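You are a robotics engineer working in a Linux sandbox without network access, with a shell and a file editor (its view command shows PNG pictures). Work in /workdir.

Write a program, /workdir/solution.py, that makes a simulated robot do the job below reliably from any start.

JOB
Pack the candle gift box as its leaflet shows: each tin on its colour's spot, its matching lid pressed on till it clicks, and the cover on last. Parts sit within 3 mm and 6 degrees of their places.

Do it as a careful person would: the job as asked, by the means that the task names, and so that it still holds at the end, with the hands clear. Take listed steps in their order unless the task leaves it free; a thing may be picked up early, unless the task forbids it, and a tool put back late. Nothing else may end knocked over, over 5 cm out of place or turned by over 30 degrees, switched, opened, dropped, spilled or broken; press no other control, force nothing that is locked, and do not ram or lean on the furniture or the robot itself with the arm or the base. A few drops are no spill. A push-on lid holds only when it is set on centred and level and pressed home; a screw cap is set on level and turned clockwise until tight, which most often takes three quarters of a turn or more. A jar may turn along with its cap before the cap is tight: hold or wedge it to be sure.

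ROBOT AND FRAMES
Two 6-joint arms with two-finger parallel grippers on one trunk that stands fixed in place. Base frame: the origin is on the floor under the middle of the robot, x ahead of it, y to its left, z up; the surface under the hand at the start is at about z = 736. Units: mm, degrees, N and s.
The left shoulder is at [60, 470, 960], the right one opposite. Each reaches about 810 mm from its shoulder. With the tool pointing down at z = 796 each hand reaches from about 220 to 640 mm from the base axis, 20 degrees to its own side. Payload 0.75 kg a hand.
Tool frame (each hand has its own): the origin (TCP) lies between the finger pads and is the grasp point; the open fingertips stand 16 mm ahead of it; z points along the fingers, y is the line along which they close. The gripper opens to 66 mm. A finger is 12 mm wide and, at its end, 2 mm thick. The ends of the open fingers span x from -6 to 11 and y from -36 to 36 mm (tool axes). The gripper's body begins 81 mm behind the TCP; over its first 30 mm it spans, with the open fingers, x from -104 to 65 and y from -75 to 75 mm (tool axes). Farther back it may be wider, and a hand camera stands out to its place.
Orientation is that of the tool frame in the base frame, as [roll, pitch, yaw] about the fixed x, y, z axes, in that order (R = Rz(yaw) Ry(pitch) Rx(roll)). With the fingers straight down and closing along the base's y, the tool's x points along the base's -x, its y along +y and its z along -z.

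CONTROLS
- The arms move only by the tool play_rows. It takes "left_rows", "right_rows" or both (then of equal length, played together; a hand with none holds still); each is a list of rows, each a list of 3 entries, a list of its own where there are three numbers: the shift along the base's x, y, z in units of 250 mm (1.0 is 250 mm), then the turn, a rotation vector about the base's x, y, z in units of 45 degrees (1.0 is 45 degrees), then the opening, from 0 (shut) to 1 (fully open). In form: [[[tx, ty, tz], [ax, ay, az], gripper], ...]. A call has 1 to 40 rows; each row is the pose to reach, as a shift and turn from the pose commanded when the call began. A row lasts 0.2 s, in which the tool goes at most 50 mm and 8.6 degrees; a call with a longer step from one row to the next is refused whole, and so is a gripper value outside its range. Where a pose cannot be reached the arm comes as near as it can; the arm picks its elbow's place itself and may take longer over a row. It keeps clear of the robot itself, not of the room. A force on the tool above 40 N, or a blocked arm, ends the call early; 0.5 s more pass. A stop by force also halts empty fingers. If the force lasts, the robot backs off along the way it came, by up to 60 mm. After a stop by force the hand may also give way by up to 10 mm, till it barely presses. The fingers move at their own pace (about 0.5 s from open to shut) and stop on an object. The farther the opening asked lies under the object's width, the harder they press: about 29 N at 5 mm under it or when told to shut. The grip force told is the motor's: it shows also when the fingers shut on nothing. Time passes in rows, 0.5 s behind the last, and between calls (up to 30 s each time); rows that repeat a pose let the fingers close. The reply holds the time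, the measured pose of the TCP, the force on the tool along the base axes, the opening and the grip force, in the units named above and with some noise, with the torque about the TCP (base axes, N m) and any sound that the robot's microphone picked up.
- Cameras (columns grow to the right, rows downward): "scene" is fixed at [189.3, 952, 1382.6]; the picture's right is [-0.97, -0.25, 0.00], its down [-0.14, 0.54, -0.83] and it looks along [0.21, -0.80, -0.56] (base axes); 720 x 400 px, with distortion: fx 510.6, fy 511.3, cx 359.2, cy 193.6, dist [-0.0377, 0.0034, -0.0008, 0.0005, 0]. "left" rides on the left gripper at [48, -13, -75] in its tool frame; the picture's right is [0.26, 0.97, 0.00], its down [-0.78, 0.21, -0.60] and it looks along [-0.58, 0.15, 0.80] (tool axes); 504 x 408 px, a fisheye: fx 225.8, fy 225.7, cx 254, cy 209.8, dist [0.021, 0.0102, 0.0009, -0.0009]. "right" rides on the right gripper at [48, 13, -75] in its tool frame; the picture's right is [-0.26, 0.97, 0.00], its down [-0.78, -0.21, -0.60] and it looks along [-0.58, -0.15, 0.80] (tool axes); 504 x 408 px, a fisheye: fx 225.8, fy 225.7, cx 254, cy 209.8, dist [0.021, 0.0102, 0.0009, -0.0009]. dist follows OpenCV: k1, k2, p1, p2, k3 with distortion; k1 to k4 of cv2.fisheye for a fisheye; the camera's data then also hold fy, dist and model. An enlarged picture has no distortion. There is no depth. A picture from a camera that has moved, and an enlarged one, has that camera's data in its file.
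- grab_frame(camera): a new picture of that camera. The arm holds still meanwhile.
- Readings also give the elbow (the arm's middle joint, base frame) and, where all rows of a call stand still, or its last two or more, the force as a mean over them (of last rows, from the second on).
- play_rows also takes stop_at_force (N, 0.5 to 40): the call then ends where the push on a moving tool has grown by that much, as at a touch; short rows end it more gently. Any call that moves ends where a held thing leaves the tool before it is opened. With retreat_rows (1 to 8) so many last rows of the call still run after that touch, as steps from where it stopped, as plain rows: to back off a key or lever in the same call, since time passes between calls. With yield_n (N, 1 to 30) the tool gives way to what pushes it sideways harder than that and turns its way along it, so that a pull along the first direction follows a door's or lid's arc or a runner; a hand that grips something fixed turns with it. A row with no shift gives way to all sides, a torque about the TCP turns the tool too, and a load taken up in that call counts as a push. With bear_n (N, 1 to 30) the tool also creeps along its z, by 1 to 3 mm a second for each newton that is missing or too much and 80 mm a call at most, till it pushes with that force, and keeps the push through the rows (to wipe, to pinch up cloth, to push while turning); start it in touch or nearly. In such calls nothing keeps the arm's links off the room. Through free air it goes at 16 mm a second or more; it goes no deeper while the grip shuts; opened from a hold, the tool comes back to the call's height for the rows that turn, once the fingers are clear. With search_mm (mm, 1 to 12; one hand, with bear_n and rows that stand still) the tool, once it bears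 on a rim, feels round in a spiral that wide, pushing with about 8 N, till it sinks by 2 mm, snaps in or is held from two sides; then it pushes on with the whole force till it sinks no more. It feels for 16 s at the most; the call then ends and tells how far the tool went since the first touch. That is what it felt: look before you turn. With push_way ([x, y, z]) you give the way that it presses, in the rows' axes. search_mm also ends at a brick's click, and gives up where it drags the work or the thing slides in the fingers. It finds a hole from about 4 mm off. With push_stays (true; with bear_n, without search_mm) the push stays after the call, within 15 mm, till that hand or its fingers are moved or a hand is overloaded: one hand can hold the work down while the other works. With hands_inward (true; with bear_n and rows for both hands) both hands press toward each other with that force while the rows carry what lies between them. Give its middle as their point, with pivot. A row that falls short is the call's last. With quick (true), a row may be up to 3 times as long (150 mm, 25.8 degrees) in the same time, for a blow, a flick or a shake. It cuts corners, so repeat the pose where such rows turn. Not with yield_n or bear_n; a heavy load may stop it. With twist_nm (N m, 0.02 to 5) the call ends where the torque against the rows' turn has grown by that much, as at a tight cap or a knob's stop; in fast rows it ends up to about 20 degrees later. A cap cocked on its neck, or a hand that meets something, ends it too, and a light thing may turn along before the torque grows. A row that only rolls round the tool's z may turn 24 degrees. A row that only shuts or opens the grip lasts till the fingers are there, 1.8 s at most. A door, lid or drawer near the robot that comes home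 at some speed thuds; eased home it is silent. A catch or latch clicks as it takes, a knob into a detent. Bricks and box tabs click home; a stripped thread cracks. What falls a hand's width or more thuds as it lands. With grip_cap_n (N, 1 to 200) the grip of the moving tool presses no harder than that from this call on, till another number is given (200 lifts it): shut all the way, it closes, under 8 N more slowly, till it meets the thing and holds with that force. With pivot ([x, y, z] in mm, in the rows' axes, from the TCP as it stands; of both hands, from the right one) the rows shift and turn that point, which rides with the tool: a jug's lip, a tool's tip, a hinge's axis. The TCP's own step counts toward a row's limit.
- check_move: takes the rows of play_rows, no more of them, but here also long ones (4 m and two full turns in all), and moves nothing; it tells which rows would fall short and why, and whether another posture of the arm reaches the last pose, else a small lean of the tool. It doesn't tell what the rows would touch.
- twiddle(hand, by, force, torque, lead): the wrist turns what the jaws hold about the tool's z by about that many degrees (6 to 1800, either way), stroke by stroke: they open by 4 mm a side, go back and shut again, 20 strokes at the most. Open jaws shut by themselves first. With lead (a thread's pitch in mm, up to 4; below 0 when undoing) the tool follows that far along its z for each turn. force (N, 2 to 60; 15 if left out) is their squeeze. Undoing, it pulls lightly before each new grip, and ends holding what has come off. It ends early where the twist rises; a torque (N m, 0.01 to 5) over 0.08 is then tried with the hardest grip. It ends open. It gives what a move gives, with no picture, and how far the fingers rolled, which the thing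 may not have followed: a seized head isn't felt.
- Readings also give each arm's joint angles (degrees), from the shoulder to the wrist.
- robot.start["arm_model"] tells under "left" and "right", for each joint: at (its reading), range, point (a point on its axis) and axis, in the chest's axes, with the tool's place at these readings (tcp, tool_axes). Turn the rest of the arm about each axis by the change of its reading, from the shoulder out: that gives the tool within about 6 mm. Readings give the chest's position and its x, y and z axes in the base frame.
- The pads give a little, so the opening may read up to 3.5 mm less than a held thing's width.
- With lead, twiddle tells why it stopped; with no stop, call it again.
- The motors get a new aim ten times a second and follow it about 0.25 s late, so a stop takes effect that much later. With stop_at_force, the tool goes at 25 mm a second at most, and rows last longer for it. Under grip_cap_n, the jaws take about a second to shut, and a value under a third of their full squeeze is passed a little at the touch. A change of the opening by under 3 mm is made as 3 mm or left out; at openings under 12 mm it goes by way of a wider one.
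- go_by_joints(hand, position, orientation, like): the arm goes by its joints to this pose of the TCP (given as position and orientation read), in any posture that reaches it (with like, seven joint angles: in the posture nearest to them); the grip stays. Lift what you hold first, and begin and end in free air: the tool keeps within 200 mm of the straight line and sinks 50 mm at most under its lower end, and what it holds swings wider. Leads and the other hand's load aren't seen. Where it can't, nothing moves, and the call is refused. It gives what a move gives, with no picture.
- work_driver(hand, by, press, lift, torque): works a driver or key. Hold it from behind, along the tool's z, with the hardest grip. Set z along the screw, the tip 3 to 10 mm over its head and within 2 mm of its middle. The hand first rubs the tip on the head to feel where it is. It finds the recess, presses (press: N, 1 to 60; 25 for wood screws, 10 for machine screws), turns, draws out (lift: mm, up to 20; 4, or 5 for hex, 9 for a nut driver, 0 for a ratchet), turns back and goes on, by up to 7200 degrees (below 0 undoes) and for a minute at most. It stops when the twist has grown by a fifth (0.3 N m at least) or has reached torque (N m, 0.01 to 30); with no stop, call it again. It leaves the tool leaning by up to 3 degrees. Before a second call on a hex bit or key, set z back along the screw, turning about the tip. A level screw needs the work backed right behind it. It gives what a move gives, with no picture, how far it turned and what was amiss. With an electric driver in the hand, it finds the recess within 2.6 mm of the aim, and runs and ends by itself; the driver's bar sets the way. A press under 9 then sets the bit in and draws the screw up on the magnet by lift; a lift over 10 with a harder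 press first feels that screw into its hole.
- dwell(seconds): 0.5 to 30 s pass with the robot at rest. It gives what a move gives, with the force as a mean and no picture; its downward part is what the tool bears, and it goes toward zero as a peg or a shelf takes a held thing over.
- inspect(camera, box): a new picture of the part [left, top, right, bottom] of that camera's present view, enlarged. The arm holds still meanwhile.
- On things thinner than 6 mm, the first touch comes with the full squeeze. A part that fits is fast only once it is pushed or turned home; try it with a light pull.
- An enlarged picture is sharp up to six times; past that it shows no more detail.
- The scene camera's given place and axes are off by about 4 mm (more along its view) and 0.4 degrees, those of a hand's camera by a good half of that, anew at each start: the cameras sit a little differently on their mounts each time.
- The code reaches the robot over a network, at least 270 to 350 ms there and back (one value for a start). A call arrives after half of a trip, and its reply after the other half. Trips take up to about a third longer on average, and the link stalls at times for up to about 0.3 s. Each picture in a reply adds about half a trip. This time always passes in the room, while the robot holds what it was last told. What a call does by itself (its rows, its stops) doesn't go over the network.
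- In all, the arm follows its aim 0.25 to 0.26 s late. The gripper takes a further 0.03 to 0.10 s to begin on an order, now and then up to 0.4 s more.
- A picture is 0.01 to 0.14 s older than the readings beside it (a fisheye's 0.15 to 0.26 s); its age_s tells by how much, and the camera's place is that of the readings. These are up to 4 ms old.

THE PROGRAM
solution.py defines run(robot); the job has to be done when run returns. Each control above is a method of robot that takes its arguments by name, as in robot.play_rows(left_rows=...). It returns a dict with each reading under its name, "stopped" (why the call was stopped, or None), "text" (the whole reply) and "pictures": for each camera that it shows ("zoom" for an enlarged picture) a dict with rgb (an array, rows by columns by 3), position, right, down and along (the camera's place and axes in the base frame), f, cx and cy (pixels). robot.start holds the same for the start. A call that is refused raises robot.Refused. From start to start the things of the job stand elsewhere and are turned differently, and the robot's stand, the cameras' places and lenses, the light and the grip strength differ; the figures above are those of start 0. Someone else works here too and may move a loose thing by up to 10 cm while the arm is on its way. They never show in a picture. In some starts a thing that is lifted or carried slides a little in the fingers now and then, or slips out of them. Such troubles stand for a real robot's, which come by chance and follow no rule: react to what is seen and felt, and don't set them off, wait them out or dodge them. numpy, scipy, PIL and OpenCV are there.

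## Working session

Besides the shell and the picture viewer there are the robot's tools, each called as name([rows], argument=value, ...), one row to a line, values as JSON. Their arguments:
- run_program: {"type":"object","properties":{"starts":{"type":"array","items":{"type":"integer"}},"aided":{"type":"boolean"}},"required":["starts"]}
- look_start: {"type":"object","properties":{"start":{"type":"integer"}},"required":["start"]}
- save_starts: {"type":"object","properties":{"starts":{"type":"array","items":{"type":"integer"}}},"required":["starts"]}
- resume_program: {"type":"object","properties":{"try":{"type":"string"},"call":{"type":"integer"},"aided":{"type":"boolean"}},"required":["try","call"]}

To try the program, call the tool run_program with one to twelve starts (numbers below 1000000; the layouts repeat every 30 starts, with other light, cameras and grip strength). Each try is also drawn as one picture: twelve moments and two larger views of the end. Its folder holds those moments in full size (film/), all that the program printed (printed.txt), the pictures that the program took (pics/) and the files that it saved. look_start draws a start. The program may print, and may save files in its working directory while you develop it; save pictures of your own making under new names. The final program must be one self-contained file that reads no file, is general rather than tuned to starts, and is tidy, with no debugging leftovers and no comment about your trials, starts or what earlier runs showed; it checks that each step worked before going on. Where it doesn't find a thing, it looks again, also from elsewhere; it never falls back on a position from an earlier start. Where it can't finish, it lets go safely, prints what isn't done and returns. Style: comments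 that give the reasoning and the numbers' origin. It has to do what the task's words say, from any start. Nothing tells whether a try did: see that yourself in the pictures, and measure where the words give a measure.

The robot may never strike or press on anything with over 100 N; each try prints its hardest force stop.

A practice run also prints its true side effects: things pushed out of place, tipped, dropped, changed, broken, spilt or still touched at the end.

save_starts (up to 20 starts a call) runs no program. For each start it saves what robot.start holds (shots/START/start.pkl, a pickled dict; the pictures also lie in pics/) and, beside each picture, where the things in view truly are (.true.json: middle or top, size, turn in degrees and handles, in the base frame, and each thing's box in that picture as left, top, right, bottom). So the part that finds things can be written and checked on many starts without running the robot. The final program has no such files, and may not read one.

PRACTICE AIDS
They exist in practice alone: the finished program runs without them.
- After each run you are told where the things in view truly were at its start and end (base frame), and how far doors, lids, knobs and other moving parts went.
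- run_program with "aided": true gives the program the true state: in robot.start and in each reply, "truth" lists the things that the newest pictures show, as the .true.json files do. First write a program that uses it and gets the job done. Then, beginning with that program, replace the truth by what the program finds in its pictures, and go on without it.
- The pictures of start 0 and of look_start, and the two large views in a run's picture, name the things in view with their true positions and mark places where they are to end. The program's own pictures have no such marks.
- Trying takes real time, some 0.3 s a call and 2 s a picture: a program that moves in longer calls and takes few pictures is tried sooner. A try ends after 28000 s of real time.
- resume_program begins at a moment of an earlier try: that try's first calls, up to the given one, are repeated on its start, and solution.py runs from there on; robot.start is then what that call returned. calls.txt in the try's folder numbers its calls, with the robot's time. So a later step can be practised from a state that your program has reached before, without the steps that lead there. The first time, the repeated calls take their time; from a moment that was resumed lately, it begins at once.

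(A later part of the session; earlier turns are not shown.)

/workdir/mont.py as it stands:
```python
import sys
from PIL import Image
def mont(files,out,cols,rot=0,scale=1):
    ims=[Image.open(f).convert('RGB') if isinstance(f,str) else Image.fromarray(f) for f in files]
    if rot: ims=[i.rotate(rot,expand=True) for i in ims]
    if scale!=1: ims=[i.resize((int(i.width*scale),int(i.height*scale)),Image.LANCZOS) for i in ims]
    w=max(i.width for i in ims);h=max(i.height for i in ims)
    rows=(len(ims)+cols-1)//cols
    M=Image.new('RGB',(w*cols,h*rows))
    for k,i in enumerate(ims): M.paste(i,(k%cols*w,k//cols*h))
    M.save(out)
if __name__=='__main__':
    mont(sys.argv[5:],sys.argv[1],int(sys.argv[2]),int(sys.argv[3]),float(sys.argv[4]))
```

```bash
cd /workdir && cat src/70_plan.py
```

```text
# ---------------------------------------------------------------- planning

PAD = np.array([4.6, 0.0, 12.5])    # the middle of the fingertips' pads (tool axes)
VIEW_HEIGHT = 130.0                 # over the table; twice that of the tallest part
# Distances and leans at which a spot shows just short of the fingertips, clear of them.
GLANCES = ((20, 0), (70, 15), (130, 30), (210, 40))
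# The same for a hand that watches the other from outside of its sweep.
WATCHES = ((250, 40), (250, 30), (250, 20), (310, 40), (310, 28), (370, 40), (450, 42), (540, 44), (640, 46))
LEANS = (0, 10, 20, 27, 34, 40, 45, 50, 55, 60)
WIDEST_ROLL = 150                   # degrees either way; keeps the last joint off its stop at 175
LET_GO = 7.0                        # mm that the fingers open beyond a thing's width
UPRIGHT = 30                        # degrees of tilt up to which a thing is still taken from above
# Costs of moves. With an upright hand in the open a move costs about 2, with a lean of 45 degrees 10.
EASY, FAIR, HARD = 10, 16, 20
# On the next tables, things up to 82 mm tall stand from about 105 mm beside the kit.
ELBOW_ROOM, NEIGHBOURS_HEIGHT = 87.0, 95.0
# The upper front corner of the plate that the arms stand on, as check_move tells it.
STAND, FOOT_RADIUS = np.array([175.0, 615.0, 840.0]), 95.0


class Grip(NamedTuple):
    point: tuple            # of the thing, between the pads
    width: float            # of the thing there
    gap: float              # of the fingers while they come down on it
    force: float = 200      # N; 200 is the full squeeze
    turn: tuple = (0, 0, 0)     # of the hand, from closing along the thing's y (degrees)
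    rise: float = 0.05      # mm higher for each degree of lean, as a corner of the tip dips
    leans: tuple = LEANS

    def held(self, lean):
        """Where the thing sits in the tool frame when taken with this lean."""
        axes = rot(radians(self.turn)) @ tool_axes(0, lean)
        return pose(PAD) @ inv(pose(self.point + UP * self.rise * lean, axes))


# Each is taken so high that the fingertips stay above the box's rim when it is in:
# a tin by its neck, the cover by the knot of its bow. The hollow matchbox gets a light grip.
GRIPS = {
    "divider": [Grip((-x, 0, 21.5), 3.0, 24) for x in (0, 20, 37)],
    "tin": [Grip((0, 0, 37.2), 2 * NECK_RADIUS, FULL_GAP)],
    "lid": [Grip((0, 0, 8.0), 2 * LID_RADIUS, FULL_GAP)],
    "candle": [Grip((0, 0, LID_SEAT + 8.0), 2 * LID_RADIUS, 60)],
    "matchbox": [Grip((-x, 0, 36.0), 2 * MATCHBOX_HALF[1], 38, 12) for x in (0, 20)],
    "cover": [Grip((0, 0, 42.0), 20.0, 42)],
}
WALL_GRIPS = [Grip((0, y, BOX_RIM - 6), 3.0, 20) for y in both(WELL_Y + 1.5)]


def side_grip(point, width, force=200, roll=0, leans=range(-180, 180, 5)):
    return Grip(point, width, min(width + 20, FULL_GAP), force, (roll, 0, 0), 0, leans)


# A thing that has fallen over is taken from any side. A tin may also be taken by its
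# ends, so far off its axis that the fingertips stay above the box's rim.
SIDE_GRIPS = {
    "tin": [side_grip((0, 0, 22), 2 * TIN_RADIUS), side_grip((0, 0, 37.2), 2 * NECK_RADIUS)]
    + [side_grip((0, -12 * s, TIN_TOP / 2), TIN_TOP, 12, 90 * s, [0]) for s in both(1)],
    "lid": [side_grip((0, 0, LID_HEIGHT / 2), 2 * LID_RADIUS)],
    "matchbox": [side_grip((0, 0, 21), 2 * MATCHBOX_HALF[1], 12)]
    + [side_grip((0, 0, 21), MATCHBOX_HEIGHT, 12, roll) for roll in both(90)],
}


class Seat(NamedTuple):
    """Where a thing is to go."""
    parent: Body
    local: np.ndarray
    mouth: float = 0.0      # the height over the seat at which the thing begins to enter
    within: float = 3.0     # how well it must be lined up there
    proud: float = 2.5      # how far above the seat it may be found and still be in
    play: np.ndarray = FIXED
    middle: tuple = None    # where in the box it is to be centred, if nothing guides it there

    @property
    def pose(self):
        return self.parent.pose @ self.local

    def error(self, body, T):
        """How far a pose is off: sideways, in height (mm) and in turn (degrees)."""
        E = inv(self.pose) @ T
        shift = apply(T, body.middle) - apply(self.pose, body.middle)
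        return norm(shift[:2]), shift[2], np.hypot(tilt_of(E), 0 if body.colour else wrap(yaw_of(E), 180))

    def takes(self, body, T):
        side, height, turn = self.error(body, T)
        return side < 6 and abs(height) < self.proud + 1 and turn < 7


class Move(NamedTuple):
    """One handling of a thing; without a seat, just a way to hold it."""
    cost: float = np.inf
    arm: Arm = None
    grip: Grip = None
    held: np.ndarray = None
    seat: Seat = None


def skin(corners, step):
    """Points on the edges of a convex solid and on the lines across it."""
    corners = np.asarray(corners, float)
    points = np.vstack([np.linspace(a, b, int(2 * norm(b - a) / step) + 2)
                        for a, b in itertools.combinations(corners, 2)])
    return np.vstack([corners, points[np.unique(points // step, axis=0, return_index=True)[1]]])


CAMERA_BODY = ((22, 68), (-36, 36), (-115, -66))
HAND_SKIN = np.vstack([skin(list(itertools.product(*part)), 16) for part in (*PALM, CAMERA_BODY)])
FINGER_SKIN = np.vstack([skin(solid.corners, step) for solid, step in zip(finger_solids(1), (4, 10))])


def hand_points(gap):
    """Points on the hand, and the room that each needs: more, the farther from the tips."""
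    finger = FINGER_SKIN + (0, gap / 2, 0)
    points = np.vstack([HAND_SKIN, finger, finger * (1, -1, 1)])
    return points, 0.1 * (16 - points[:, 2])


def resting(T):
    """The nearest orientation in which one of a thing's axes is plumb."""
    axis = T[:3, np.abs(T[2, :3]).argmax()]
    turn = np.cross(axis * np.sign(axis[2]), UP)
    return rot(unit(turn) * np.arcsin(norm(turn))) @ T[:3, :3]


def laid(body, spot, axes):
    """The seat of a thing that lies on a spot of the table with these axes."""
    T = pose(matrix=axes) @ pose(-body.middle)
    return spot._replace(local=pose((*spot.local[:2, 3], -apply(T, body.corners)[:, 2].min())) @ T)


class Planner:
    """Chooses tool poses that an arm reaches and that touch nothing."""

    def __init__(self, scene):
        self.scene = scene
        self.frame = np.eye(4)      # of the row of tables: x along the foot of their leaflets, y to the wall
        self.ends = both(np.inf)    # of this table's share of that row
        self.ground = []            # points that are sure to be on the table

    def map_table(self):
        """The table's edges are not known, but it must reach at least between the parts."""
        scene = self.scene
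        x, y, _ = sum(b.pose[:3, 0] for b in (scene.box, scene.cover, scene.rack, scene.leaflet))
        self.frame = flat(*scene.leaflet.pose[:3, 3], degrees(np.arctan2(y, x)))
        kit = np.vstack([apply(inv(self.frame) @ b.pose, b.corners) for b in scene.things])[:, 0]
        self.ends = kit.min() - ELBOW_ROOM, kit.max() + ELBOW_ROOM
        hull = ConvexHull([b.pose[:2, 3] for b in scene.things if b is not scene.leaflet])
        cells = grid(*(np.arange(a, b, 10) for a, b in zip(hull.min_bound - 7, hull.max_bound + 7)), 1)
        self.ground = cells[(cells @ hull.equations.T).max(1) < 8, :2]

    def intrusion(self, points):
        """How deep points lie round the robot's stand, its arms' feet or the neighbours' things."""
        x, y, z = points[:, 0], np.abs(points[:, 1]), points[:, 2]
        shoulder, (along, _, up) = self.scene.arms["left"].shoulder, apply(inv(self.frame), points).T
        stand = (STAND - np.c_[x, y, z]).min(1)
        foot = np.minimum(FOOT_RADIUS - np.hypot(x - shoulder[0], y - shoulder[1]), shoulder[2] - z)
        beside = np.minimum(np.maximum(self.ends[0] - along, along - self.ends[1]), NEIGHBOURS_HEIGHT - up)
        return max(0, stand.max(), foot.max(), beside.max())

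    def room(self, points, needs, ignore=()):
        """The least room that these points have to spare from the table and the things."""
        needs = needs + np.zeros(len(points))
        least = (points[:, 2] - self.scene.table.local[2, 3] - needs).min()
        for body in self.scene.things:
            if body.known and body not in ignore:
                local = apply(inv(body.pose), points)
                near = body.bounds.distance(local) - needs < least
                if near.any():
                    least = min(least, *((s.distance(local[near]) - needs[near]).min() for s in body.solids))
        return least

    def pinches_only(self, body, held, tool, gap):
        """Whether the fingertips have nothing between them but this thing."""
        points = np.vstack([grid((0, 9), np.arange(-gap / 2, gap / 2), z) for z in (15, 8)])
        beside = np.min([solid.distance(apply(inv(held), points)) for solid in body.solids], 0) > 0
        return self.room(apply(tool, points[beside]), 0, [body]) > -0.8

    def stance(self, arm, body, held, place, gap, margins=(1, 0.5)):
        """The best (cost, tool pose) for a thing, held so, to be at a place.

        The margin in room and reach lets a plan survive small changes; less than 1 costs extra.
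        """
        points, needs = hand_points(gap)
        upper = points[:, 2] < 0
        # A round thing may be held from any side; the first is where the fingers close level.
        turns = degrees(np.arctan2(place[2, 1], place[2, 0] + 1e-6)) + np.arange(0, 360, 15)
        options = []
        for turn in turns if body.colour else (0, 180):
            tool = place @ flat(0, 0, 0, turn) @ inv(held)
            lean = 180 - tilt_of(tool)
            if lean < 66 and arm.stretch(tool) < REACH[1] and abs(arm.swivels(tool)[1]) < WIDEST_ROLL:
                # An upright hand that faces away from its shoulder is steadiest, a stretched arm least.
                cost = ((wrap(heading(tool) - arm.bearing(tool[:3, 3])) / 90) ** 2 + (6 * tool[2, 1]) ** 2
                        + (lean / 31) ** 2 + max(0, lean - 34) / 4 + (max(0, arm.stretch(tool) - 550) / 35) ** 2)
                options.append((cost, tool))
        best = (np.inf, None)
        for cost, tool in sorted(options, key=lambda option: option[0]):
            if cost < best[0] and abs(tool[2, 1]) < 0.55:
                placed = apply(tool, points)
                tips, rest = (self.room(placed[part], needs[part], [body]) for part in (~upper, upper))
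                cost += max(0, 2.5 - tips) + max(0, 8 - rest) / 4 + self.intrusion(placed)
                for margin in margins:
                    if (cost + 10 * (1 - margin) < best[0] and min(tips, rest - 2) > 3 * margin - 4
                            and self.pinches_only(body, held, tool, gap)
                            and all(arm.reaches(raised(tool, h), 10 * margin) for h in (0, 55))):
                        best = (cost + 10 * (1 - margin), tool)
        return best

    def holds(self, body, place, grips=None, taking=True):
        """All ways to hold a thing at a place, the best first."""
        found = []
        for grip, lean in ((g, lean) for g in grips or GRIPS[body.kind] for lean in g.leans):
            held, gap = grip.held(lean), grip.gap if taking else grip.width + LET_GO
            if min(solid.distance(apply(inv(held), HAND_SKIN)).min() for solid in body.solids) > 6:
                found += [Move(abs(grip.point[0]) / 15 + self.stance(arm, body, held, place, gap)[0], arm, grip, held)
                          for arm in self.scene.arms.values()]
        return sorted((hold for hold in found if hold.cost < np.inf), key=lambda hold: hold.cost)

    def join(self, body, holds, seat):
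        """The best move that one of these holds also allows at a seat."""
        best = Move()
        for hold in holds:
            if hold.cost < best.cost:
                gap = hold.grip.gap if seat.parent is self.scene.table else hold.grip.width + LET_GO
                cost = hold.cost + self.stance(hold.arm, body, hold.held, seat.pose, gap)[0]
                if cost < best.cost:
                    best = hold._replace(cost=cost, seat=seat)
        return best

    def free_seats(self, body, near):
        """Seats on the table with room for a thing and the fingers, those nearest to some arms first."""
        table = self.scene.table
        others = [b for b in self.scene.things if b.known and b is not body and b.parent is table]
        (x, y, _), yaw = body.high, yaw_of(body.pose)
        spine = apply(flat(0, 0, table.local[2, 3], yaw), grid(np.linspace(y - x, x - y, 5), [0], 7))
        points = (np.pad(self.ground, ((0, 0), (0, 1)))[:, None] + spine).reshape(-1, 3)
        room = np.min([(b.solids[0] if b.colour and tilt_of(b.pose) < 5 else b.bounds).distance(
            apply(inv(b.pose), points)) for b in others], 0).reshape(-1, 5).min(1)
        cells = self.ground[room > (y + 10 if body.colour else 1.4 * y + 10)]
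        while len(cells):
            cell = cells[np.max([norm(cells - arm.shoulder[:2], axis=1) for arm in near], 0).argmin()]
            yield Seat(table, flat(*cell, 0, yaw))
            cells = cells[norm(cells - cell, axis=1) > 25]

    def deliver(self, body, seat, stops):
        """The move that takes a thing to its seat, or to a stop from where it can be taken on."""
        holds = self.holds(body, body.pose)
        best = self.join(body, holds, seat)
        # Passing a thing on is a second handling, so it must be well worth it.
        if holds and best.cost > 6:
            onward = self.holds(body, seat.pose, taking=False)
            for tried, stop in enumerate(stops):
                if tried >= (10 if best.cost < HARD else 60):
                    break
                move = self.join(body, holds, stop)
                if move.cost + 2 < best.cost:
                    move = move._replace(cost=move.cost + 2 + self.join(body, onward, stop).cost)
                    best = min(best, move, key=lambda each: each.cost)
        return best

    def righting(self, body, place, moves, limit, spots=None):
        """The first of so many moves that stand a fallen thing up.

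        One move swings the hand from leaning one way to leaning the other, which tips the
        thing by a quarter turn. It may first have to be laid so that this is enough, and
        before that be brought, as it lies, to where the hand has room to lean.
        """
        holds = [hold for hold in self.holds(body, place, SIDE_GRIPS[body.kind]) if hold.cost < limit]
        near = [arm for arm in self.scene.arms.values() if holds and arm is holds[0].arm]
        rests = {1: [np.eye(3)], 2: [rot((0, a, 0)) for a in both(np.pi / 2)], 3: [resting(place)]}[moves]
        for spot in holds and (spots or itertools.islice(self.free_seats(body, near), 0, 60, 3)):
            for rest, yaw in itertools.product(rests, [0] if moves == 1 and body.colour else range(0, 360, 45)):
                seat = laid(body, spot, rot(UP * radians(yaw)) @ rest)
                move = self.join(body, holds, seat)
                if move.cost < limit and (moves == 1 or self.righting(body, seat.pose, moves - 1, FAIR, [spot]).arm):
                    return move
        return Move()

    def clearing(self, body):
        """The move that stands a fallen thing on the table, or is the first step to that."""
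        holds = self.holds(body, body.pose) if tilt_of(body.pose) < UPRIGHT else []
        seats = itertools.islice(self.free_seats(body, self.scene.arms.values()), 30)
        plain = sorted((self.join(body, holds, seat) for seat in seats), key=lambda move: move.cost)
        rightings = (self.righting(body, body.pose, moves, limit)
                     for limit in (FAIR, np.inf) for moves in (1, 2, 3) if body.kind in SIDE_GRIPS)
        return next((move for move in itertools.chain(plain, rightings) if move.arm), Move())

    def viewpoint(self, arm, point, distance, lean, turn=0):
        """A tool pose that faces a point on the table from a distance, or None."""
        yaw = arm.bearing(point) + turn
        height = self.scene.table.local[2, 3] + VIEW_HEIGHT + 0.2 * max(0, distance - 280)
        tool = pose(apply(flat(*point[:2], height, yaw), (-distance, 0, 0)), tool_axes(yaw, lean))
        points, needs = hand_points(FULL_GAP)
        placed = apply(tool, points)
        _, back, up = apply(inv(self.frame), placed).T
        before_leaflets = (back < up * np.tan(SHEET_LEAN) - 20).all()
        if (before_leaflets and abs(arm.swivels(tool)[1]) < WIDEST_ROLL and arm.reaches(tool, 10)
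                and self.room(placed, needs) > 20 and not self.intrusion(placed - 35 * UP)):
            return tool
        return None

    def varied_views(self, arm, spots, count):
        """Views of some spots that differ in every joint, which is what tells the joints' errors apart."""
        tools = []
        for distance, lean in GLANCES + WATCHES:
            if distance < 150 or len(tools) < 4 * count:    # far views only for want of near ones
                views = (self.viewpoint(arm, spot, distance, lean, turn) for spot in spots for turn in range(-60, 61, 15))
                tools += [tool for tool in views if tool is not None]
        angles = np.array([arm.q] + [arm.angles_for(tool) for tool in tools])
        angles /= angles.std(0) + radians(5)
        chosen = [0]
        for _ in range(min(count, len(tools))):
            chosen.append(norm(angles[:, None] - angles[chosen], axis=2).min(1).argmax())
        return sorted((tools[i - 1] for i in chosen[1:]), key=heading)

    def route(self, arm, goal):
        """Poses that lead up, across and down to a goal, no higher than need be."""
        points, needs = hand_points(arm.gap)
        if arm.held:
            load = apply(arm.held.local, skin(arm.held.bounds.corners, 12))
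            points, needs = np.vstack([points, load]), np.r_[needs, np.zeros(len(load))]
        start = arm.pose
        level = min(start[2, 3], goal[2, 3])

        def clear(T):
            placed = apply(T, points)
            return self.room(placed, needs, [arm.held]) > 14 and not self.intrusion(placed)

        for back, lift in sorted(itertools.product((0, 50, 100), range(0, 150, 15)), key=sum):
            ends = [raised(T, max(0, level + lift - T[2, 3])) for T in (start, goal)]
            vias = [ends[0]] + [pose(-back * self.frame[:3, 1]) @ T for T in ends if back] + [ends[1]]
            way = [T for a, b in zip(vias, vias[1:]) for T in arm.line(a, b, 25)]
            if all(map(arm.reaches, vias)) and all(map(clear, [ends[0]] + way)):
                vias.append(goal)
                return [b for a, b in zip([start] + vias, vias) if np.abs(a - b).max() > 1e-6]
        raise Trouble(f"the {arm.hand} arm has no clear way to {goal[:3, 3].round()}")
```

```bash
cd /workdir && cat src/80_job.py src/90_run.py
```

```text
# ---------------------------------------------------------------- handling

# Close to its shoulder and this high over the table, a hand is out of everything's way.
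PERCH_RADIUS, PERCH_HEIGHT = 235.0, 220.0
FINGERTIP = np.array([7.0, 0.0, 15.7])


def in_hand(body, watched=True):
    """The doubt about a held thing; the pads fix it along their own line.

    The hand's own camera cannot tell a thing's tilt, and sees a divider only edge on.
    Unless the other hand watches, it is best to trust the grip in these.
    """
    if body.kind == "divider":
        return spread(1.5, 0.4, 1.5, 1, 1.5, 0.7) * (1 if watched else 0.1)
    return spread(2, 1, 2, *((1.5, 2.5) if watched else (0.4, 0.4)), 0 if body.colour else 1.5)


class Hands:
    """The single actions: looking, taking, setting down and pressing."""

    def __init__(self, robot):
        self.scene = scene = Scene(robot)
        self.robot, self.world, self.arms, self.planner = robot, scene.world, scene.arms, Planner(scene)

    def perch(self, arm, yaw=0):
        above = flat(*arm.shoulder[:2], self.scene.table.local[2, 3] + PERCH_HEIGHT, yaw)
        return above @ pose((PERCH_RADIUS, 0, 0), STRAIGHT_DOWN)

    def other(self, arm):
        return self.arms["left" if arm.hand == "right" else "right"]

    def travel(self, arm, goal):
        arm.go(*self.planner.route(arm, goal))

    def park(self, arm):
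        goal = self.perch(arm)
        if norm(goal[:3, 3] - arm.pose[:3, 3]) > 30:
            self.travel(arm, goal)

    def make_way(self, arm, point):
        """Park the other arm, unless it is a good way off on its own side."""
        side = 1 if arm.hand == "left" else -1
        if side * (point[1] - self.other(arm).pose[1, 3]) < 330:
            self.park(self.other(arm))

    # -- looking

    def survey(self):
        """Find the box, then view the table round it with both hands, which also calibrates them."""
        scene, planner = self.scene, self.planner
        for hand, arm in self.arms.items():
            scene.digest(scene.take(arm, self.robot.start["pictures"][hand]))
        for arm in self.arms.values():
            arm.go(self.perch(arm))
        for yaw, arm in itertools.product((0, 35, -35, 70, -70), self.arms.values()):
            if not scene.box.known:
                arm.go(raised(self.perch(arm, yaw), 80))
                scene.look(arm)
        if not scene.box.known:
            raise Trouble("the box is nowhere to be seen")
        for arm in sorted(self.arms.values(), key=lambda a: norm(a.shoulder - scene.box.pose[:3, 3])):
            # Till the leaflet is found, it is taken to stand right behind the box.
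            planner.frame = scene.leaflet.pose if scene.leaflet.known else scene.box.pose @ flat(0, BOX_HALF[1])
            self.park(self.other(arm))
            for view in planner.varied_views(arm, self.spots((-110, -30)), 7):
                self.travel(arm, view)
                scene.look(arm)
        scene.calibrate()

    def spots(self, depths):
        """Spots along the table, so far behind the box. A view takes in some 200 mm round its spot."""
        return apply(self.scene.box.pose, grid(range(-240, 401, 160), depths, 0))

    def glance(self, point, turn=0):
        """Look at a spot with whichever hand gets nearest; gives a list of at most one picture."""
        for distance, lean in GLANCES:
            for arm in sorted(self.arms.values(), key=lambda a: norm(a.shoulder - point)):
                goal = self.planner.viewpoint(arm, point, distance, lean, turn)
                if goal is not None:
                    self.make_way(arm, goal[:3, 3])
                    arm.opening = 1.0
                    self.travel(arm, goal)
                    return [self.scene.look(arm)]
        return []

    def find(self, body, seat):
        """Look for a thing where it last was, then all over the table.

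        A thing with a seat is one that is handled: it may have fallen over, or into that seat.
        """
        scene, last = self.scene, apply(body.pose, body.middle)

        def fallen(hint, least):
            if seat is None or not pictures:
                return None
            hints = [hint, body.pose if body.known and not body.astray else None, seat.pose]
            return scene.seek_fallen(body, pictures, [T for T in hints if T is not None], least)

        note('FIND', body.name, last)  # DEV
        # Far from the kit there may be a wall or other people's things.
        kit = [*self.planner.ground, *(b.pose[:2, 3] for b in scene.things if b.known and b is not scene.leaflet)]
        spots = [spot for spot in self.spots((-150, 10, 170)) if norm(kit - spot[:2], axis=1).min() < 130]
        spots.sort(key=lambda spot: norm((spot - last)[:2]))
        for spot in ([last] if body.known else []) + spots:
            pictures = self.glance(spot)
            if not pictures:
                continue
            if scene.seen(body) and not body.upset:
                return
            # One view can only hint at how a thing lies; it takes others to be sure.
            T = fallen(None, POSSIBLE)
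            if T is None and spot is not last:
                continue
            pictures = pictures if T is None else []
            for turn in (40, -40, 0):
                if len(pictures) < 3:
                    pictures += self.glance(spot if T is None else apply(T, body.middle), turn)
                if scene.seen(body) and not body.upset:
                    return
            T = fallen(T, LIKELY)
            if T is not None:
                scene.adopt(body, T, pictures)
                return
            if body.parent is scene.box:    # it was seen to go in, and it lies nowhere near: it is hidden
                body.astray = False
                return
        raise Trouble(f"the {body.name} is nowhere to be seen")

    def post_watcher(self, arm, seat):
        """Have the other hand's camera face a seat from the side; gives that arm or None."""
        watcher = self.other(arm)
        for distance, lean in WATCHES:
            goal = self.planner.viewpoint(watcher, seat.pose[:3, 3], distance, lean)
            if goal is not None and norm(goal[:3, 3] - arm.pose[:3, 3]) > 230:
                if norm(goal[:3, 3] - watcher.pose[:3, 3]) > 15:
                    self.travel(watcher, goal)
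                return watcher
        return None

    # -- taking

    def clasp(self, body, move):
        """Close the fingers on a thing as planned; gives its pose in the hand."""
        scene, (_, arm, grip, held, _) = self.scene, move
        tool = self.planner.stance(arm, body, held, body.pose, grip.gap)[1]
        if tool is None:
            raise Trouble(f"the {body.name} cannot be taken as planned")
        on_body = inv(body.pose) @ tool
        clear = min(apply(body.pose, body.corners)[:, 2].max() - apply(tool, PAD)[2], 20) + 9
        # The fingers come down on either side of the thing, also if it is tilted.
        way = unit(UP - tool[2, 1] * tool[:3, 1])

        def goal(height):
            return pose(way * height) @ body.pose @ on_body @ inv(arm.tool.local)

        def look():
            scene.look(arm)
            # A thing that has fallen over may show nothing but bare metal, which tells nothing.
            there = scene.seen(body, SHADED) or tilt_of(body.pose) > UPRIGHT and not scene.missed(body)
            if not there or norm((body.pose @ on_body - tool)[:3, 3]) > 10:
                body.astray = not scene.seen(body)
                raise Trouble(f"the {body.name} is not where it was")

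        self.make_way(arm, tool[:3, 3])
        arm.opening = 1.0
        self.travel(arm, goal(clear + 25))
        look()
        arm.opening = grip.gap / FULL_GAP
        arm.go(goal(clear), step=12, learn=0.8)
        look()
        arm.settle(goal(clear), 2.0)
        arm.go(goal(0), step=6)
        arm.settle(goal(0), 1.3)
        arm.grip(0, grip_cap_n=grip.force)
        note('gripped', body.name, arm.gap, tw(twist_to(arm.pose, goal(0))), arm.force)  # DEV
        # The pads give, so the gap reads up to 3.5 mm less than the width.
        if not max(0.6, grip.width - 3.5) < arm.gap < grip.width + 1.5:
            body.upset = body.parent is scene.table and body.kind in GRIPS
            raise Trouble(f"the fingers did not close well on the {body.name}")
        local = inv(arm.tool.pose) @ body.pose @ on_body @ held
        local[1, 3] -= apply(local, grip.point)[1]
        return local

    def take(self, body, move):
        arm = move.arm
        self.world.put(body, arm.tool, 0.4 * in_hand(body, not body.colour), self.clasp(body, move))
        arm.held, arm.held_gap, arm.held_width, body.play = body, arm.gap, move.grip.width, in_hand(body)

    def slide(self, body, move):
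        """Draw a thing over the table to a seat near by."""
        arm = move.arm
        self.clasp(body, move)
        body.astray = True
        arm.go(flat(*(move.seat.pose - body.pose)[:2, 3], 0.5) @ arm.pose, step=5, learn=0)
        self.world.put(body, self.scene.table, standing(body), move.seat.local)
        arm.grip(move.grip.gap)
        arm.go(raised(arm.pose, 40), step=10, learn=0)
        arm.grip(FULL_GAP)
        self.scene.look(arm)

    # -- setting down

    def set_down(self, arm, seat, carry=True):
        """Bring the held thing to a seat, let it in, let go, and see that it sits there."""
        scene, body = self.scene, arm.held
        gap = arm.held_width + LET_GO
        tool = self.planner.stance(arm, body, body.local, seat.pose, gap, (1, 0.5, 0.1))[1] if carry else arm.pose
        if tool is None:
            raise Trouble(f"the {body.name} cannot be put there as it is held")
        local = seat.local @ flat(0, 0, 0, yaw_of(inv(seat.pose) @ tool @ body.local))
        if not body.colour:
            local = local @ flat(0, 0, 0, -wrap(yaw_of(local) - yaw_of(seat.local), 180))
        holder = next((b for b in (scene.box, scene.rack) if b in seat.parent.lineage()), None)
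        # Lids and the cover hide their seats from the hand's own camera. Tins have room to spare.
        watched = holder is scene.box and body.kind not in ("tin", "candle")

        def goal(height):
            return raised(seat.parent.pose @ local @ inv(arm.tool.local @ body.local), height)

        def look():
            pictures, seen = [], holder is None
            if watcher:
                corners = body.bounds.corners
                pictures.append(scene.peer(watcher, np.vstack([apply(body.pose, corners), apply(seat.pose, corners)])))
                note('  peer', scene.report.get(body), scene.report.get(holder), 'off', tw(twist_to(np.eye(4), inv(seat.parent.pose @ local) @ body.pose)))  # DEV
                seen = scene.seen(holder, SHADED)
            pictures.append(scene.look(arm))
            note('  own', scene.report.get(body), scene.report.get(seat.parent), 'off', tw(twist_to(np.eye(4), inv(seat.parent.pose @ local) @ body.pose)), 'slid', arm.held and tw(twist_to(first, body.local)), arm.gap, arm.force)  # DEV
            if arm.held and not (seen or scene.seen(holder, SHADED)) and (watcher or scene.missed(holder)):
                holder.astray = True
                raise Trouble(f"the {holder.name} is not where it was")
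            return pictures

        def follow():
            self.world.loosen(body, 0.3 * in_hand(body, watcher))
            look()

        first = body.local  # DEV
        if carry:
            arm.go(raised(arm.pose, 25), step=10, learn=0.8)
        watcher = self.post_watcher(arm, seat) if watched else None
        if carry:
            if not watcher:
                self.make_way(arm, seat.pose[:3, 3])
            self.travel(arm, goal(seat.mouth + 22))
            if watched and not watcher:     # this hand has only now left the watcher's place
                watcher = self.post_watcher(arm, seat)
            self.world.loosen(body, in_hand(body, watcher))
            look()
            arm.go(goal(seat.mouth + 6), step=8, learn=0.8)
        follow()
        self.let_in(arm, seat, goal, follow)
        if seat.middle:
            self.true_up(arm, seat, follow)

        arm.held = None
        on_table = seat.parent is scene.table
        off = apply(inv(seat.parent.pose) @ body.pose, body.middle) - apply(local, body.middle)
        shift = flat(*off[:2]) if on_table or seat.middle else np.eye(4)
        play = seat.play if not on_table else standing(body) if tilt_of(local) < 1 else anyhow(body)
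        self.world.put(body, seat.parent, play, shift @ local)
        arm.grip(gap, grip_cap_n=200)
        arm.go(raised(arm.pose, 28 if tilt_of(local) < 1 else 45), step=10, learn=0)
        arm.grip(FULL_GAP)
        if seat.parent is scene.box:
            scene.packed(body)
        pictures = look()
        found = scene.gauge(body, pictures[::-1] if body.kind == "divider" else pictures)
        note('placed', body.name, np.array(seat.error(body, body.pose)))  # DEV
        if on_table:    # unless it stands on its foot, it may have toppled or rolled
            body.upset = found is None or tilt_of(local) > 1
        elif found is None or not seat.takes(body, body.parent.pose @ found):
            self.unseat(body, found)
            raise Trouble(f"the {body.name} does not sit right")

    def put_by(self, arm):
        """The last resort: lower a held thing onto whatever is under it, and let go."""
        height = np.inf
        while arm.pose[2, 3] < height - 1.5:
            height = arm.pose[2, 3]
            arm.go(raised(arm.pose, -7), step=7, learn=0)
        self.unseat(arm.held)
        arm.held = None
        arm.grip(arm.held_width + LET_GO + 4, grip_cap_n=200)
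        arm.back_off(50)

    def unseat(self, body, local=None):
        """Give up what is assumed about a thing, so that it is looked at afresh."""
        T = body.parent.pose @ (body.local if local is None else local)
        self.world.put(body, self.scene.table, anyhow(body), inv(self.scene.table.pose) @ T)
        body.astray = body.upset = True

    def let_in(self, arm, seat, goal, follow):
        """Line the held thing up and lower it in stages; where it catches, lift and try again.

        The arm yields 1 mm to 1.4 N, so a stage of 9 mm presses with 13 N at most.
        """
        body, on_table = arm.held, seat.parent is self.scene.table
        for attempt in range(8 if body.kind == "divider" else 4):
            arm.settle(goal(seat.mouth + 2), seat.within, 6)
            for height in [*np.arange(seat.mouth - 9, 4, -9), 0.7 if seat.middle else -1.5]:
                arm.go(goal(height), step=20, learn=0)
                short = arm.pose[2, 3] - goal(height)[2, 3]
                note('  down', float(height), 'short', float(short), arm.force)  # DEV
                if short > 7 or short > 4 and arm.force[2] > 4.5:
                    break
            else:
                if arm.pose[2, 3] - goal(0)[2, 3] > 2:
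                    arm.push(apply(arm.pose, PAD), -4 * UP)
                    note('  shove', arm.pose[2, 3] - goal(0)[2, 3], arm.force)  # DEV
            for holder in (self.scene.box, self.scene.rack):
                if holder in seat.parent.lineage():
                    self.world.loosen(holder, 0.4 * standing(holder))
            follow()
            _, height, turn = seat.error(body, body.pose)
            # On the bare table, what stops a thing early can only be its own lowest corner.
            if height < seat.proud + 6 * attempt * on_table and (on_table or turn < 5):
                return
            note('BLOCKED')  # DEV
            arm.go(goal(seat.mouth + 7), step=8, learn=0)
            follow()
        raise Trouble(f"the {body.name} does not go in")

    def true_up(self, arm, seat, follow):
        """Shift a thing that is in, and still held, to the middle of its compartment."""
        body, box = arm.held, self.scene.box
        for _ in range(4):
            offset = (apply(box.pose, (*seat.middle, 0)) - apply(body.pose, body.middle))[:2]
            note('  true', offset)  # DEV
            if norm(offset) < 1.1:
                return
            arm.edge(flat(*offset, 0.5 - seat.error(body, body.pose)[1]) @ arm.pose, 0.9)
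            if body.kind == "lid":      # it takes its tin along
                seat.parent.local = flat(*(inv(box.pose) @ body.pose)[:2, 3], BOX_FLOOR)
            follow()

    def press(self, arm, lid):
        """Press on a lid's middle with the shut fingertips, harder and harder till it clicks."""
        axes, top = arm.pose[:3, :3], apply(lid.pose, UP * LID_HEIGHT)

        def goal(height):
            return pose(top + UP * height, axes) @ pose(-FINGERTIP)

        arm.grip(0)
        arm.go(goal(8), step=8, learn=0.8)
        arm.settle(goal(3), 1.5)
        # Push fits take up to about 25 N, and the robot stops at 40 N.
        for force in (7, 12, 18, 24, 29, 34):
            if not arm.clicked:
                arm.push(top, arm.force * (0.3, 0.3, 1) - UP * force)
                note('PUSH', force, arm.force, tw(twist_to(goal(0), arm.pose)))  # DEV
        arm.go(goal(22), step=10, learn=0)
        arm.grip(FULL_GAP)

# ---------------------------------------------------------------- the job

TURNS = 12          # actions spent on one part before the job is given up
CENTRED = 2.0       # mm; leaves a millimetre of the allowed three for the cameras' error
# Shifts of the box (mm), all well short of the 5 cm by which a thing may end out of place.
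DRAWS = ((-33, 8), (-22, 22), (-22, -22), (-18, 0), (0, 28))


class Job(Hands):
    """Works through the leaflet, always at the first step that is not seen to be done."""

    def __init__(self, robot):
        super().__init__(robot)
        scene, box, depth = self.scene, self.scene.box, BOX_RIM - BOX_FLOOR
        places = [flat(WELL_MIDDLE, 0, BOX_FLOOR)] + [flat(x, 0, BOX_FLOOR, 90) for x in CROSSINGS]
        # How well each is lined up is about half of its clearance.
        self.seats = {d: Seat(box, T, depth, 0.8, play=spread(0.5, 0.3, 0, 0.6, 0, 0.15))
                      for d, T in zip(scene.dividers, places)}
        for c, tin in scene.tins.items():
            self.seats[tin] = Seat(box, flat(*SPOTS[c], BOX_FLOOR), depth, 1.1,
                                   play=spread(1.2, 1.2, 0, 0, 0, 0), middle=SPOTS[c])
        for c, lid in scene.lids.items():
            # An unpressed lid rests 1.5 mm high.
            self.seats[lid] = Seat(scene.tins[c], flat(0, 0, LID_SEAT + 1.5), TIN_TOP - LID_SEAT, 0.9, 4.0,
                                   middle=SPOTS[c])
        pocket = (np.mean(POCKET_X), 0)
        self.seats[scene.matchbox] = Seat(box, flat(*pocket, BOX_FLOOR, 90), depth, 1.1,
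                                          play=spread(1.5, 1, 0, 0, 0, 0.8), middle=pocket)
        # The box's walls centre the cover. It rests on the lids, so shifting it would drag the tins.
        self.seats[scene.cover] = Seat(box, flat(0, 0, COVER_SEAT), 32, 1.0, play=spread(0.8, 0.8, 0, 0, 0, 0.5))
        self.current = None     # the part that is being worked on
        self.box_home = None    # where the box stood before it was first drawn
        self.turns = dict.fromkeys([*self.seats, None], 0)
        self.centrings = dict.fromkeys(self.seats, 0)

    def is_in(self, body):
        seat = self.seats[body]
        return body.parent is seat.parent and seat.error(body, body.pose)[0] < PITCH / 2

    def is_askew(self, body):
        """Neither in a seat nor standing on the table."""
        return body.parent is self.scene.table and (tilt_of(body.local) > 1 or body.local[2, 3] > 1)

    def is_done(self, body):
        if body.kind == "lid":
            return body not in self.scene.things
        seat, allowed = self.seats[body], CENTRED if self.centrings[body] < 2 else 3.0
        return self.is_in(body) and (not seat.middle or seat.error(body, body.pose)[0] < allowed)

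    def to_do(self):
        """The contents are checked before the cover goes on; after that they are hidden."""
        return [] if self.is_in(self.scene.cover) else [body for body in self.seats if not self.is_done(body)]

    def take_stock(self):
        """Find whatever is missing. A part that lies in its seat belongs to it."""
        scene = self.scene
        # What has fallen comes first, as it may hide other things; a fallen cover can hide them all.
        for body in sorted(scene.things, key=lambda b: not b.upset):
            if not body.known or body.upset or body.astray and not self.is_askew(scene.cover):
                self.find(body, self.seats.get(body))
        for body, seat in self.seats.items():
            if body.parent is scene.table and seat.takes(body, body.pose):
                E = inv(seat.pose) @ body.pose
                self.world.put(body, seat.parent, seat.play, seat.local @ flat(*E[:2, 3] * bool(seat.middle)))
                if seat.parent is scene.box:
                    scene.packed(body)

    def plan(self, body):
        """The next move toward its seat for a part that is about upright."""
        if tilt_of(body.pose) > UPRIGHT:
            return Move()
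        stops = self.planner.free_seats(body, self.arms.values())
        if body.kind == "divider":  # it stands only in a slot, so it is passed on by the slot of its twin
            stops = [self.seats[d] for d in self.scene.dividers if d.solids is body.solids and not self.is_in(d)]
        return self.planner.deliver(body, self.seats[body], stops)

    def choose(self, bodies):
        """Tins may go in in any order, and so may lids: one that is hard to get at waits,
        since the others may be in its way."""
        best = (bodies[0], Move())
        for body in bodies:
            move = self.plan(body)
            note('PLAN', body.name, move.cost, move.arm and (move.arm.hand, round(180 - tilt_of(move.held)), move.seat.parent.name, move.seat.pose[:2, 3], round(tilt_of(move.seat.pose))))  # DEV
            if move.cost < EASY:
                return body, move
            if move.cost < best[1].cost:
                best = (body, move)
        return best

    def bring(self, body, move):
        if not move.arm:
            body.astray, body.upset = True, body.parent is self.scene.table
            raise Trouble(f"no arm can bring the {body.name} to its place")
        note('MOVE', body.name, move.cost, move.seat.parent.name, round(tilt_of(move.seat.pose)))  # DEV
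        self.take(body, move)
        move.arm.clicked = False
        self.set_down(move.arm, move.seat)
        if body.kind == "lid" and self.is_in(body):
            self.close(move.arm, body)

    def close(self, arm, lid):
        """Press a lid home. The click counts, even if the move then goes wrong."""
        tin = lid.parent
        try:
            self.press(arm, lid)
        finally:
            if arm.clicked:
                self.scene.closed(tin, lid)
        self.world.loosen(tin, tin.play)
        self.scene.look(arm)
        note('closed', self.scene.report.get(tin), np.array(self.seats[tin].error(tin, tin.pose)))  # DEV
        if not arm.clicked:
            raise Trouble(f"the {lid.name} did not click")

    def centre(self, body):
        """Shift a part to the middle of its compartment without taking it out."""
        seat = self.seats[body]._replace(mouth=0, within=0.8)
        note('CENTRE', body.name, seat.error(body, body.pose)[0])  # DEV
        self.centrings[body] += 1
        move = self.planner.deliver(body, seat, [])
        if not move.arm:
            raise Trouble(f"no hand gets at the {body.name}")
        self.take(body, move)
        self.set_down(move.arm, seat, carry=False)

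    def draw_box(self, body, cost):
        """Draw the box nearer if that makes a hard move much easier; tells if it did."""
        scene, planner, box = self.scene, self.planner, self.scene.box
        contents, start = [b for b in scene.things if box in b.lineage()], box.local
        home = start[:2, 3] if self.box_home is None else self.box_home
        for shift in DRAWS:
            seat = Seat(scene.table, flat(*home + shift, 0, yaw_of(start)))
            if planner.room(apply(seat.pose, skin(grid(*map(both, BOX_HALF), 10), 8)), 5, contents) > 0:
                box.local = seat.local
                easier = self.plan(body).cost < cost - 8
                box.local = start
                move = planner.join(box, planner.holds(box, box.pose, WALL_GRIPS), seat)
                if easier and move.arm:
                    note('DRAW', shift, move.cost)  # DEV
                    self.box_home = home
                    self.slide(box, move)
                    return True
        return False

    def contents_in_order(self):
        """The last chance to see the contents, before the cover hides them."""
        for body in self.scene.things:
            if body.parent is self.scene.box:
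                self.world.loosen(body, 0.5 * body.play)
        for turn in (25, -25):
            self.glance(self.scene.box.pose[:3, 3], turn)
        self.take_stock()
        return self.to_do() == [self.scene.cover]

    def advance(self):
        """Do one action toward the first step that is not done."""
        # What has fallen is first stood on the table, so that what it fell on can be checked.
        for body in filter(self.is_askew, self.to_do()):
            self.current, move = body, self.planner.clearing(body)
            if move.arm:
                self.bring(body, move)
                return
        self.current = body = self.to_do()[0]
        if self.is_in(body) and body.kind != "lid":
            self.centre(body)
        elif body is not self.scene.cover or self.contents_in_order():
            rest = [b for b in self.to_do()[1:] if b.colour and b.kind == body.kind and not self.is_in(b)]
            self.current, move = self.choose([body] + rest)
            if move.cost < HARD or not self.draw_box(self.current, move.cost):
                self.bring(self.current, move)

    def spare_seat(self, arm):
        """Somewhere to put a held thing aside, the way up that it is held."""
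        scene, body = self.scene, arm.held
        if body.kind == "divider":
            return Seat(scene.rack, flat(0, RACK_SLOTS[scene.dividers.index(body)], RACK_FLOOR), 9, 0.8, play=IN_RACK)
        for seat in self.planner.free_seats(body, self.arms.values()):
            if tilt_of(body.pose) > 45:
                seat = laid(body, seat, resting(body.pose))
            if self.planner.stance(arm, body, body.local, seat.pose, FULL_GAP)[0] < FAIR:
                return seat
        raise Trouble(f"there is no room for the {body.name}")

    def recover(self, last_resort):
        """Get both hands empty and into free air."""
        for arm in self.arms.values():
            if arm.held and not arm.holds():
                self.unseat(arm.held)
                arm.held = None
            if not arm.held and arm.opening == 0:
                arm.grip(arm.gap + LET_GO + 2, grip_cap_n=200)
            if arm.stopped or arm.pose[2, 3] < self.scene.table.local[2, 3] + BOW_TOP:
                arm.back_off(35)
        for arm in self.arms.values():
            if arm.held and last_resort:
                self.put_by(arm)
            elif arm.held:
                self.set_down(arm, self.spare_seat(arm))

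    def work(self):
        self.survey()
        setbacks = 0    # in a row, without the hands coming free in between
        while True:
            self.current = None
            try:
                if setbacks:
                    self.recover(setbacks > 2)
                setbacks = 0
                self.take_stock()
                if not len(self.planner.ground):
                    self.planner.map_table()
                    self.scene.leaflet.worth = 0
                if not self.to_do():
                    return
                self.advance()
            except Trouble as trouble:
                note('TROUBLE', trouble)  # DEV
                print(f"Setback: {trouble}")
                setbacks += 1
            self.turns[self.current] += 1
            if self.turns[self.current] >= TURNS:
                return

    def finish(self):
        for attempt in range(3):
            try:
                self.recover(attempt > 0)
                for arm in self.arms.values():
                    self.park(arm)
                break
            except Trouble as trouble:
                print(f"Setback while clearing the hands: {trouble}")
        left = self.to_do()
        print("Not done: " + ", ".join(body.name for body in left) if left else "The gift box is packed.")


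def run(robot):
    job = Job(robot)
    try:
        job.work()
    except Exception as error:      # whatever it is, the hands must still let go
        note(traceback.format_exc())  # DEV
        print(f"The job was broken off: {error!r}")
    job.finish()
```

```bash
cd /workdir && cat pl.py st.py lib.py build.py devtail.py
```

```text
"""offline planner test on the true layouts, with random arm errors"""
from lib import *
import multiprocessing as mp
class Still:
    class Refused(Exception): pass
    def __init__(s,st): s.start=st
def setup(n,seed=0,shift=0):
    J=Job(Still(pickle.load(open(f'/workdir/shots/{n}/start.pkl','rb'))));S=J.scene;W=J.world;rg=np.random.default_rng([n,seed])
    tr={}
    for f in glob.glob(f'/workdir/shots/{n}/pics/*.true.json'):
        x=json.load(open(f));x=x['things'] if isinstance(x,dict) else x
        for t in x: tr[tname(t['name']).replace('divider rack','rack')]=t
    f=f'/workdir/tmp/lay{n}.pkl'
    if not os.path.exists(f):
        for h,a in J.arms.items(): S.digest(S.take(a,J.robot.start['pictures'][h]))
        kn=[b for b in S.lids.values() if b.known and b.name in tr];e=np.mean([tr[b.name]['centre'][:2]-b.pose[:2,3] for b in kn],0)
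        pickle.dump({b.name:dict(centre=b.pose[:2,3]+e) for b in S.lids.values() if b.known},open(f,'wb'));return setup(n,seed,shift)
    tr={**pickle.load(open(f,'rb')),**tr};l=tr['long divider'];tr['rack']=dict(centre=apply(flat(*l['centre'],l['yaw']),(0,-36,0)),yaw=l['yaw'])
    B=flat(0,0,0,tr['box']['yaw']);tr.setdefault('blue lid',dict(centre=np.array(tr['pink lid']['centre'][:2])+apply(B,(-85,5,0))[:2]));tr.setdefault('orange lid',dict(centre=(np.array(tr['purple lid']['centre'][:2])+tr['yellow lid']['centre'][:2])/2))
    v,u=np.linalg.eigh(W.cov);W.shift(u@(np.sqrt(np.maximum(v,0))*rg.normal(size=len(v))))
    S.table.local=flat(0,0,tr['box']['foot_top_z'][0]+rg.normal()*3);d=rg.normal(size=2)*shift
    for b in S.things:
        if b.name in tr and b.kind!='divider':
            t=tr[b.name];W.put(b,S.table,standing(b),flat(*(t['centre'][:2]+d),0,0 if b.colour else t['yaw']))
    W.put(S.leaflet,S.table,FIXED,S.box.local@flat(0,100,0,0))
    J.missing=[b.name for b in S.things if not b.known];J.planner.map_table();J.rg=rg
    for a in J.arms.values(): a.q=a.angles_for(J.perch(a))
    return J
def dry(J,out):
    def take(body,move):
        J.last=(body,move.held);T=J.planner.stance(move.arm,body,move.held,body.pose,move.grip.gap)[1];i=J.planner.intrusion(apply(T,hand_points(move.grip.gap)[0]))
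        if i or move.cost>14: print('   ',body.name,'intr',round(i),'cost',round(move.cost),'head',round(heading(T)))
    def set_down(arm,seat,carry=True):
        b,h=J.last;J.world.put(b,seat.parent,seat.play,seat.local);out.append(f"{b.name[:2]+b.kind[0]}:{arm.hand[0]}{180-tilt_of(h):.0f}")
    def press(arm,lid): arm.clicked=True
    def slide(b,m): J.world.put(b,J.scene.table,FIXED,m.seat.local);out.append(f'Bod:{m.arm.hand[0]}{180-tilt_of(m.held):.0f}')
    J.slide=slide;J.take,J.set_down,J.press=take,set_down,press;J.scene.look=lambda a:None;J.contents_in_order=lambda:True
def one(a):
    DEV['save']=True;J=setup(*a);out=[];dry(J,out);bad=[];t0=time.process_time()
    while J.to_do() and len(out)<40:
        try: J.advance()
        except Trouble as e:
            b=J.current;bad.append(b.name);J.world.put(b,J.seats[b].parent,FIXED,J.seats[b].local)
            if b.kind=='lid': J.scene.closed(b.parent,b)
    return a,J.missing,bad,round(time.process_time()-t0),len(out),' '.join(out)
if __name__=='__main__':
    with mp.Pool(2) as P:
        for r in P.imap(one,eval(sys.argv[1])):
            if r[2] or len(sys.argv)>2: print(*r[:4 if len(sys.argv)<3 else 6],flush=True)
import json,glob,os,pickle,numpy as np
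def truth(n):
    tr={}
    for f in glob.glob(f'shots/{n}/pics/*.true.json'):
        x=json.load(open(f));x=x['things'] if isinstance(x,dict) else x
        for t in x: tr[t['name']]=t
    return tr
if __name__=='__main__':
    N=sorted(int(d) for d in os.listdir('shots') if d.isdigit());k=0
    for n in N:
        b=truth(n).get('teal gift box');s=pickle.load(open(f'shots/{n}/start.pkl','rb'))
        if not b or b['centre'][1]<100 or b['centre'][1]>240 or abs(b['yaw']+92)>14 or not 410<b['centre'][0]<570:
            k+=1;print(n,n%30,b and ([round(v) for v in b['centre'][:2]],round(b['yaw'])),[round(v) for v in s['left_position']],[round(v) for v in s['right_position']])
    print(k,'of',len(N))
import os;os.environ['OPENBLAS_NUM_THREADS']='1'
import pickle,time,json,glob,sys
for f in sorted(glob.glob('/workdir/src/*.py')): exec(compile(open(f).read(),f,'exec'))
if 'run' not in globals(): run=None
exec(compile(open('/workdir/devtail.py').read(),'/workdir/devtail.py','exec'));DEV['save']=False
cv2.setNumThreads(1)
from mont import mont
def load(d):
    d=glob.glob(f'/workdir/runs/{d}')[0];L=pickle.load(open(d+'/log.pkl','rb'));fs=sorted(glob.glob(d+'/pics/*.png'),key=lambda f:int(os.path.basename(f).split('_')[0]))
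    rest=iter(f for f in fs if not os.path.basename(f).startswith('000_'))
    for i,(n,k,r) in enumerate(L):
        if isinstance(r,dict):
            for c,p in r['pictures'].items(): p['rgb']=cv2.imread(f'{d}/pics/000_{c}.png' if i==0 else next(rest))[...,::-1].copy()
    return L
class Replay:
    class Refused(Exception): pass
    def __init__(s,L): s.L=L;s.start=L[0][2];s.i=0
    def __getattr__(s,n):
        def f(**k):
            s.i+=1;assert s.L[s.i][0]==n,(s.i,n);return s.L[s.i][2]
        return f
"""python build.py [final | extra dev files...]"""
import sys,glob,re
final=sys.argv[1:]==['final']
t='\n\n\n'.join(open(f).read().strip('\n') for f in sorted(glob.glob('/workdir/src/*.py')))+'\n'
if final: t=''.join(l for l in t.splitlines(True) if '# DEV' not in l)
else: t+=''.join('\n\n'+open(f).read() for f in sys.argv[1:]+['/workdir/devtail.py'])
open('/workdir/solution.py','w').write(t)
import re,pickle,time,traceback
np.set_printoptions(suppress=True,precision=2,linewidth=200,legacy="1.25")
LOG=[];DEV={'t':0,'truth':{},'n':0,'save':True,'out':[]}
def note(*a):
    DEV['out'].append(f"[{len(LOG)-1} {DEV['t']:.0f}s] "+' '.join(f'{x:.2f}' if isinstance(x,float) else re.sub(r'(\.\d\d)\d+',r'\1',re.sub(r' +',' ',str(x))) for x in a))
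    if not DEV['save']: print(DEV['out'][-1])
def tw(t): return np.r_[t[:3],degrees(t[3:])]
def tname(n): return {'teal gift box':'box','teal box cover':'cover','long matchbox':'matchbox'}.get(n) or n.replace('candle ','').replace('tin lid','lid')
class Logged:
    def __init__(s,robot):
        s.r=robot;s.start=robot.start;s.Refused=robot.Refused;LOG.append(('start',{},robot.start));s.see(robot.start)
    def see(s,r):
        DEV['t']=r.get('t',DEV['t'])
        for t in r.get('truth') or []: DEV['truth'][tname(t['name'])]=t
    def __getattr__(s,n):
        def f(**k):
            try: r=getattr(s.r,n)(**k)
            except s.Refused as e:
                LOG.append((n,k,str(e)));note('REFUSED',e);raise
            LOG.append((n,k,r));s.see(r)
            if n not in('grab_frame','inspect','check_move'):
                x=[l for l in r['text'].split('\n') if not l.startswith(('t:','left_','right_','chest','left joints','right joints','stops so far','stopped'))]
                if x: note('TEXT',x)
            return r
        return f
def overlay(pic,W,sc=2):
    im=cv2.resize(pic.rgb.astype(np.uint8),None,fx=sc,fy=sc,interpolation=cv2.INTER_CUBIC)
    if hasattr(W,'last'):
        e,off,s,miss,found=W.last
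        for p,f in zip(e['pixels']+e['across']*(off-miss)[:,:1],found): cv2.circle(im,tuple(((p+.5)*sc-.5).round().astype(int)),1,(0,255,0) if f else(255,0,0),-1)
    return im
_digest=Scene.digest
def digest(S,pic,search=True):
    arm=pic.arm;t0=time.time();L=arm.tool.pose;_digest(S,pic,search);tr=DEV['truth'];DEV['S']=S
    im=overlay(pic,S.world);DEV.setdefault('ov',{})[len(LOG)-1]=cv2.imencode('.jpg',im[...,::-1])[1]
    er={b.name:apply(b.pose,b.middle*(0,0,1))[:2]-tr[b.name]['centre'][:2] for b in S.things if b.known and b.name in tr and S.seen(b)}
    x=''
    if er and 'box' in tr:
        E=np.array(list(er.values()));x=f"err {np.median(E,0).round(1)} spread {norm(E-np.median(E,0),axis=1).max():.1f} dz {S.table.local[2,3]-tr['box']['foot_top_z'][0]:.1f}"
    note('  look',arm.hand,f'{time.time()-t0:.1f}s jump',tw(twist_to(L,arm.tool.pose)).round(1),x,'missed',[(b.name,S.report[b][0],round(S.report[b][1],2).item()) for b in S.things if S.missed(b)],*(['unknown',u] if (u:=[b.name for b in S.things if not b.known]) else []))
    return pic
Scene.digest=digest
def verdict():
    """worst true offsets of the parts in the box frame, each from the last picture that showed it with the box"""
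    rel={}
    for n,k,r in LOG:
        tr=isinstance(r,dict) and r.get('pictures') and r.get('truth') or []
        b=[t for t in tr if t['name']=='teal gift box']
        if not b: continue
        b=b[0];B=flat(*b['centre'][:2],b['foot_top_z'][0],b['yaw'])
        for t in tr:
            n=tname(t['name']);p=apply(inv(B),t['centre']);c=n.split()[0]
            w=(*SPOTS[c],24 if 'tin' in n else 40) if c in SPOTS and n.split()[-1] in('tin','lid') else {'matchbox':(91,0,24),'cover':(0,0,44),'long divider':(-13.5,0,17)}.get(n)
            if n=='short divider' and norm(p[:2])<70: n+=str(int(p[0]>-13));w=(CROSSINGS[p[0]<-13 and 1 or 0],0,17)
            if w and n!=DEV.get('skip'): rel[n]=(round(norm(p-w),1),t['tilt'])
    if rel: print('TRUE',len(rel),sorted(rel.items(),key=lambda x:-x[1][0])[:3],'tilt',max(v[1] for v in rel.values()))
    o='\n'.join(DEV['out']);print({k:o.count('] '+k) for k in('BLOCKED','CENTRE','FIND','REFIT','DRAW')})
_run=run
def run(robot):
    try: _run(Logged(robot))
    except Exception: note(traceback.format_exc());print(traceback.format_exc()[-200:])
    finally:
        try: verdict()
        except Exception: print(traceback.format_exc()[-200:])
        if DEV['save']:
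            open('notes.txt','w').write('\n'.join(DEV['out'])+'\n');pickle.dump(DEV.get('ov'),open('ov.pkl','wb'))
            for n,k,r in LOG:
                if isinstance(r,dict):
                    for p in r.get('pictures',{}).values(): p['rgb']=None
            pickle.dump(LOG,open('log.pkl','wb'))
```

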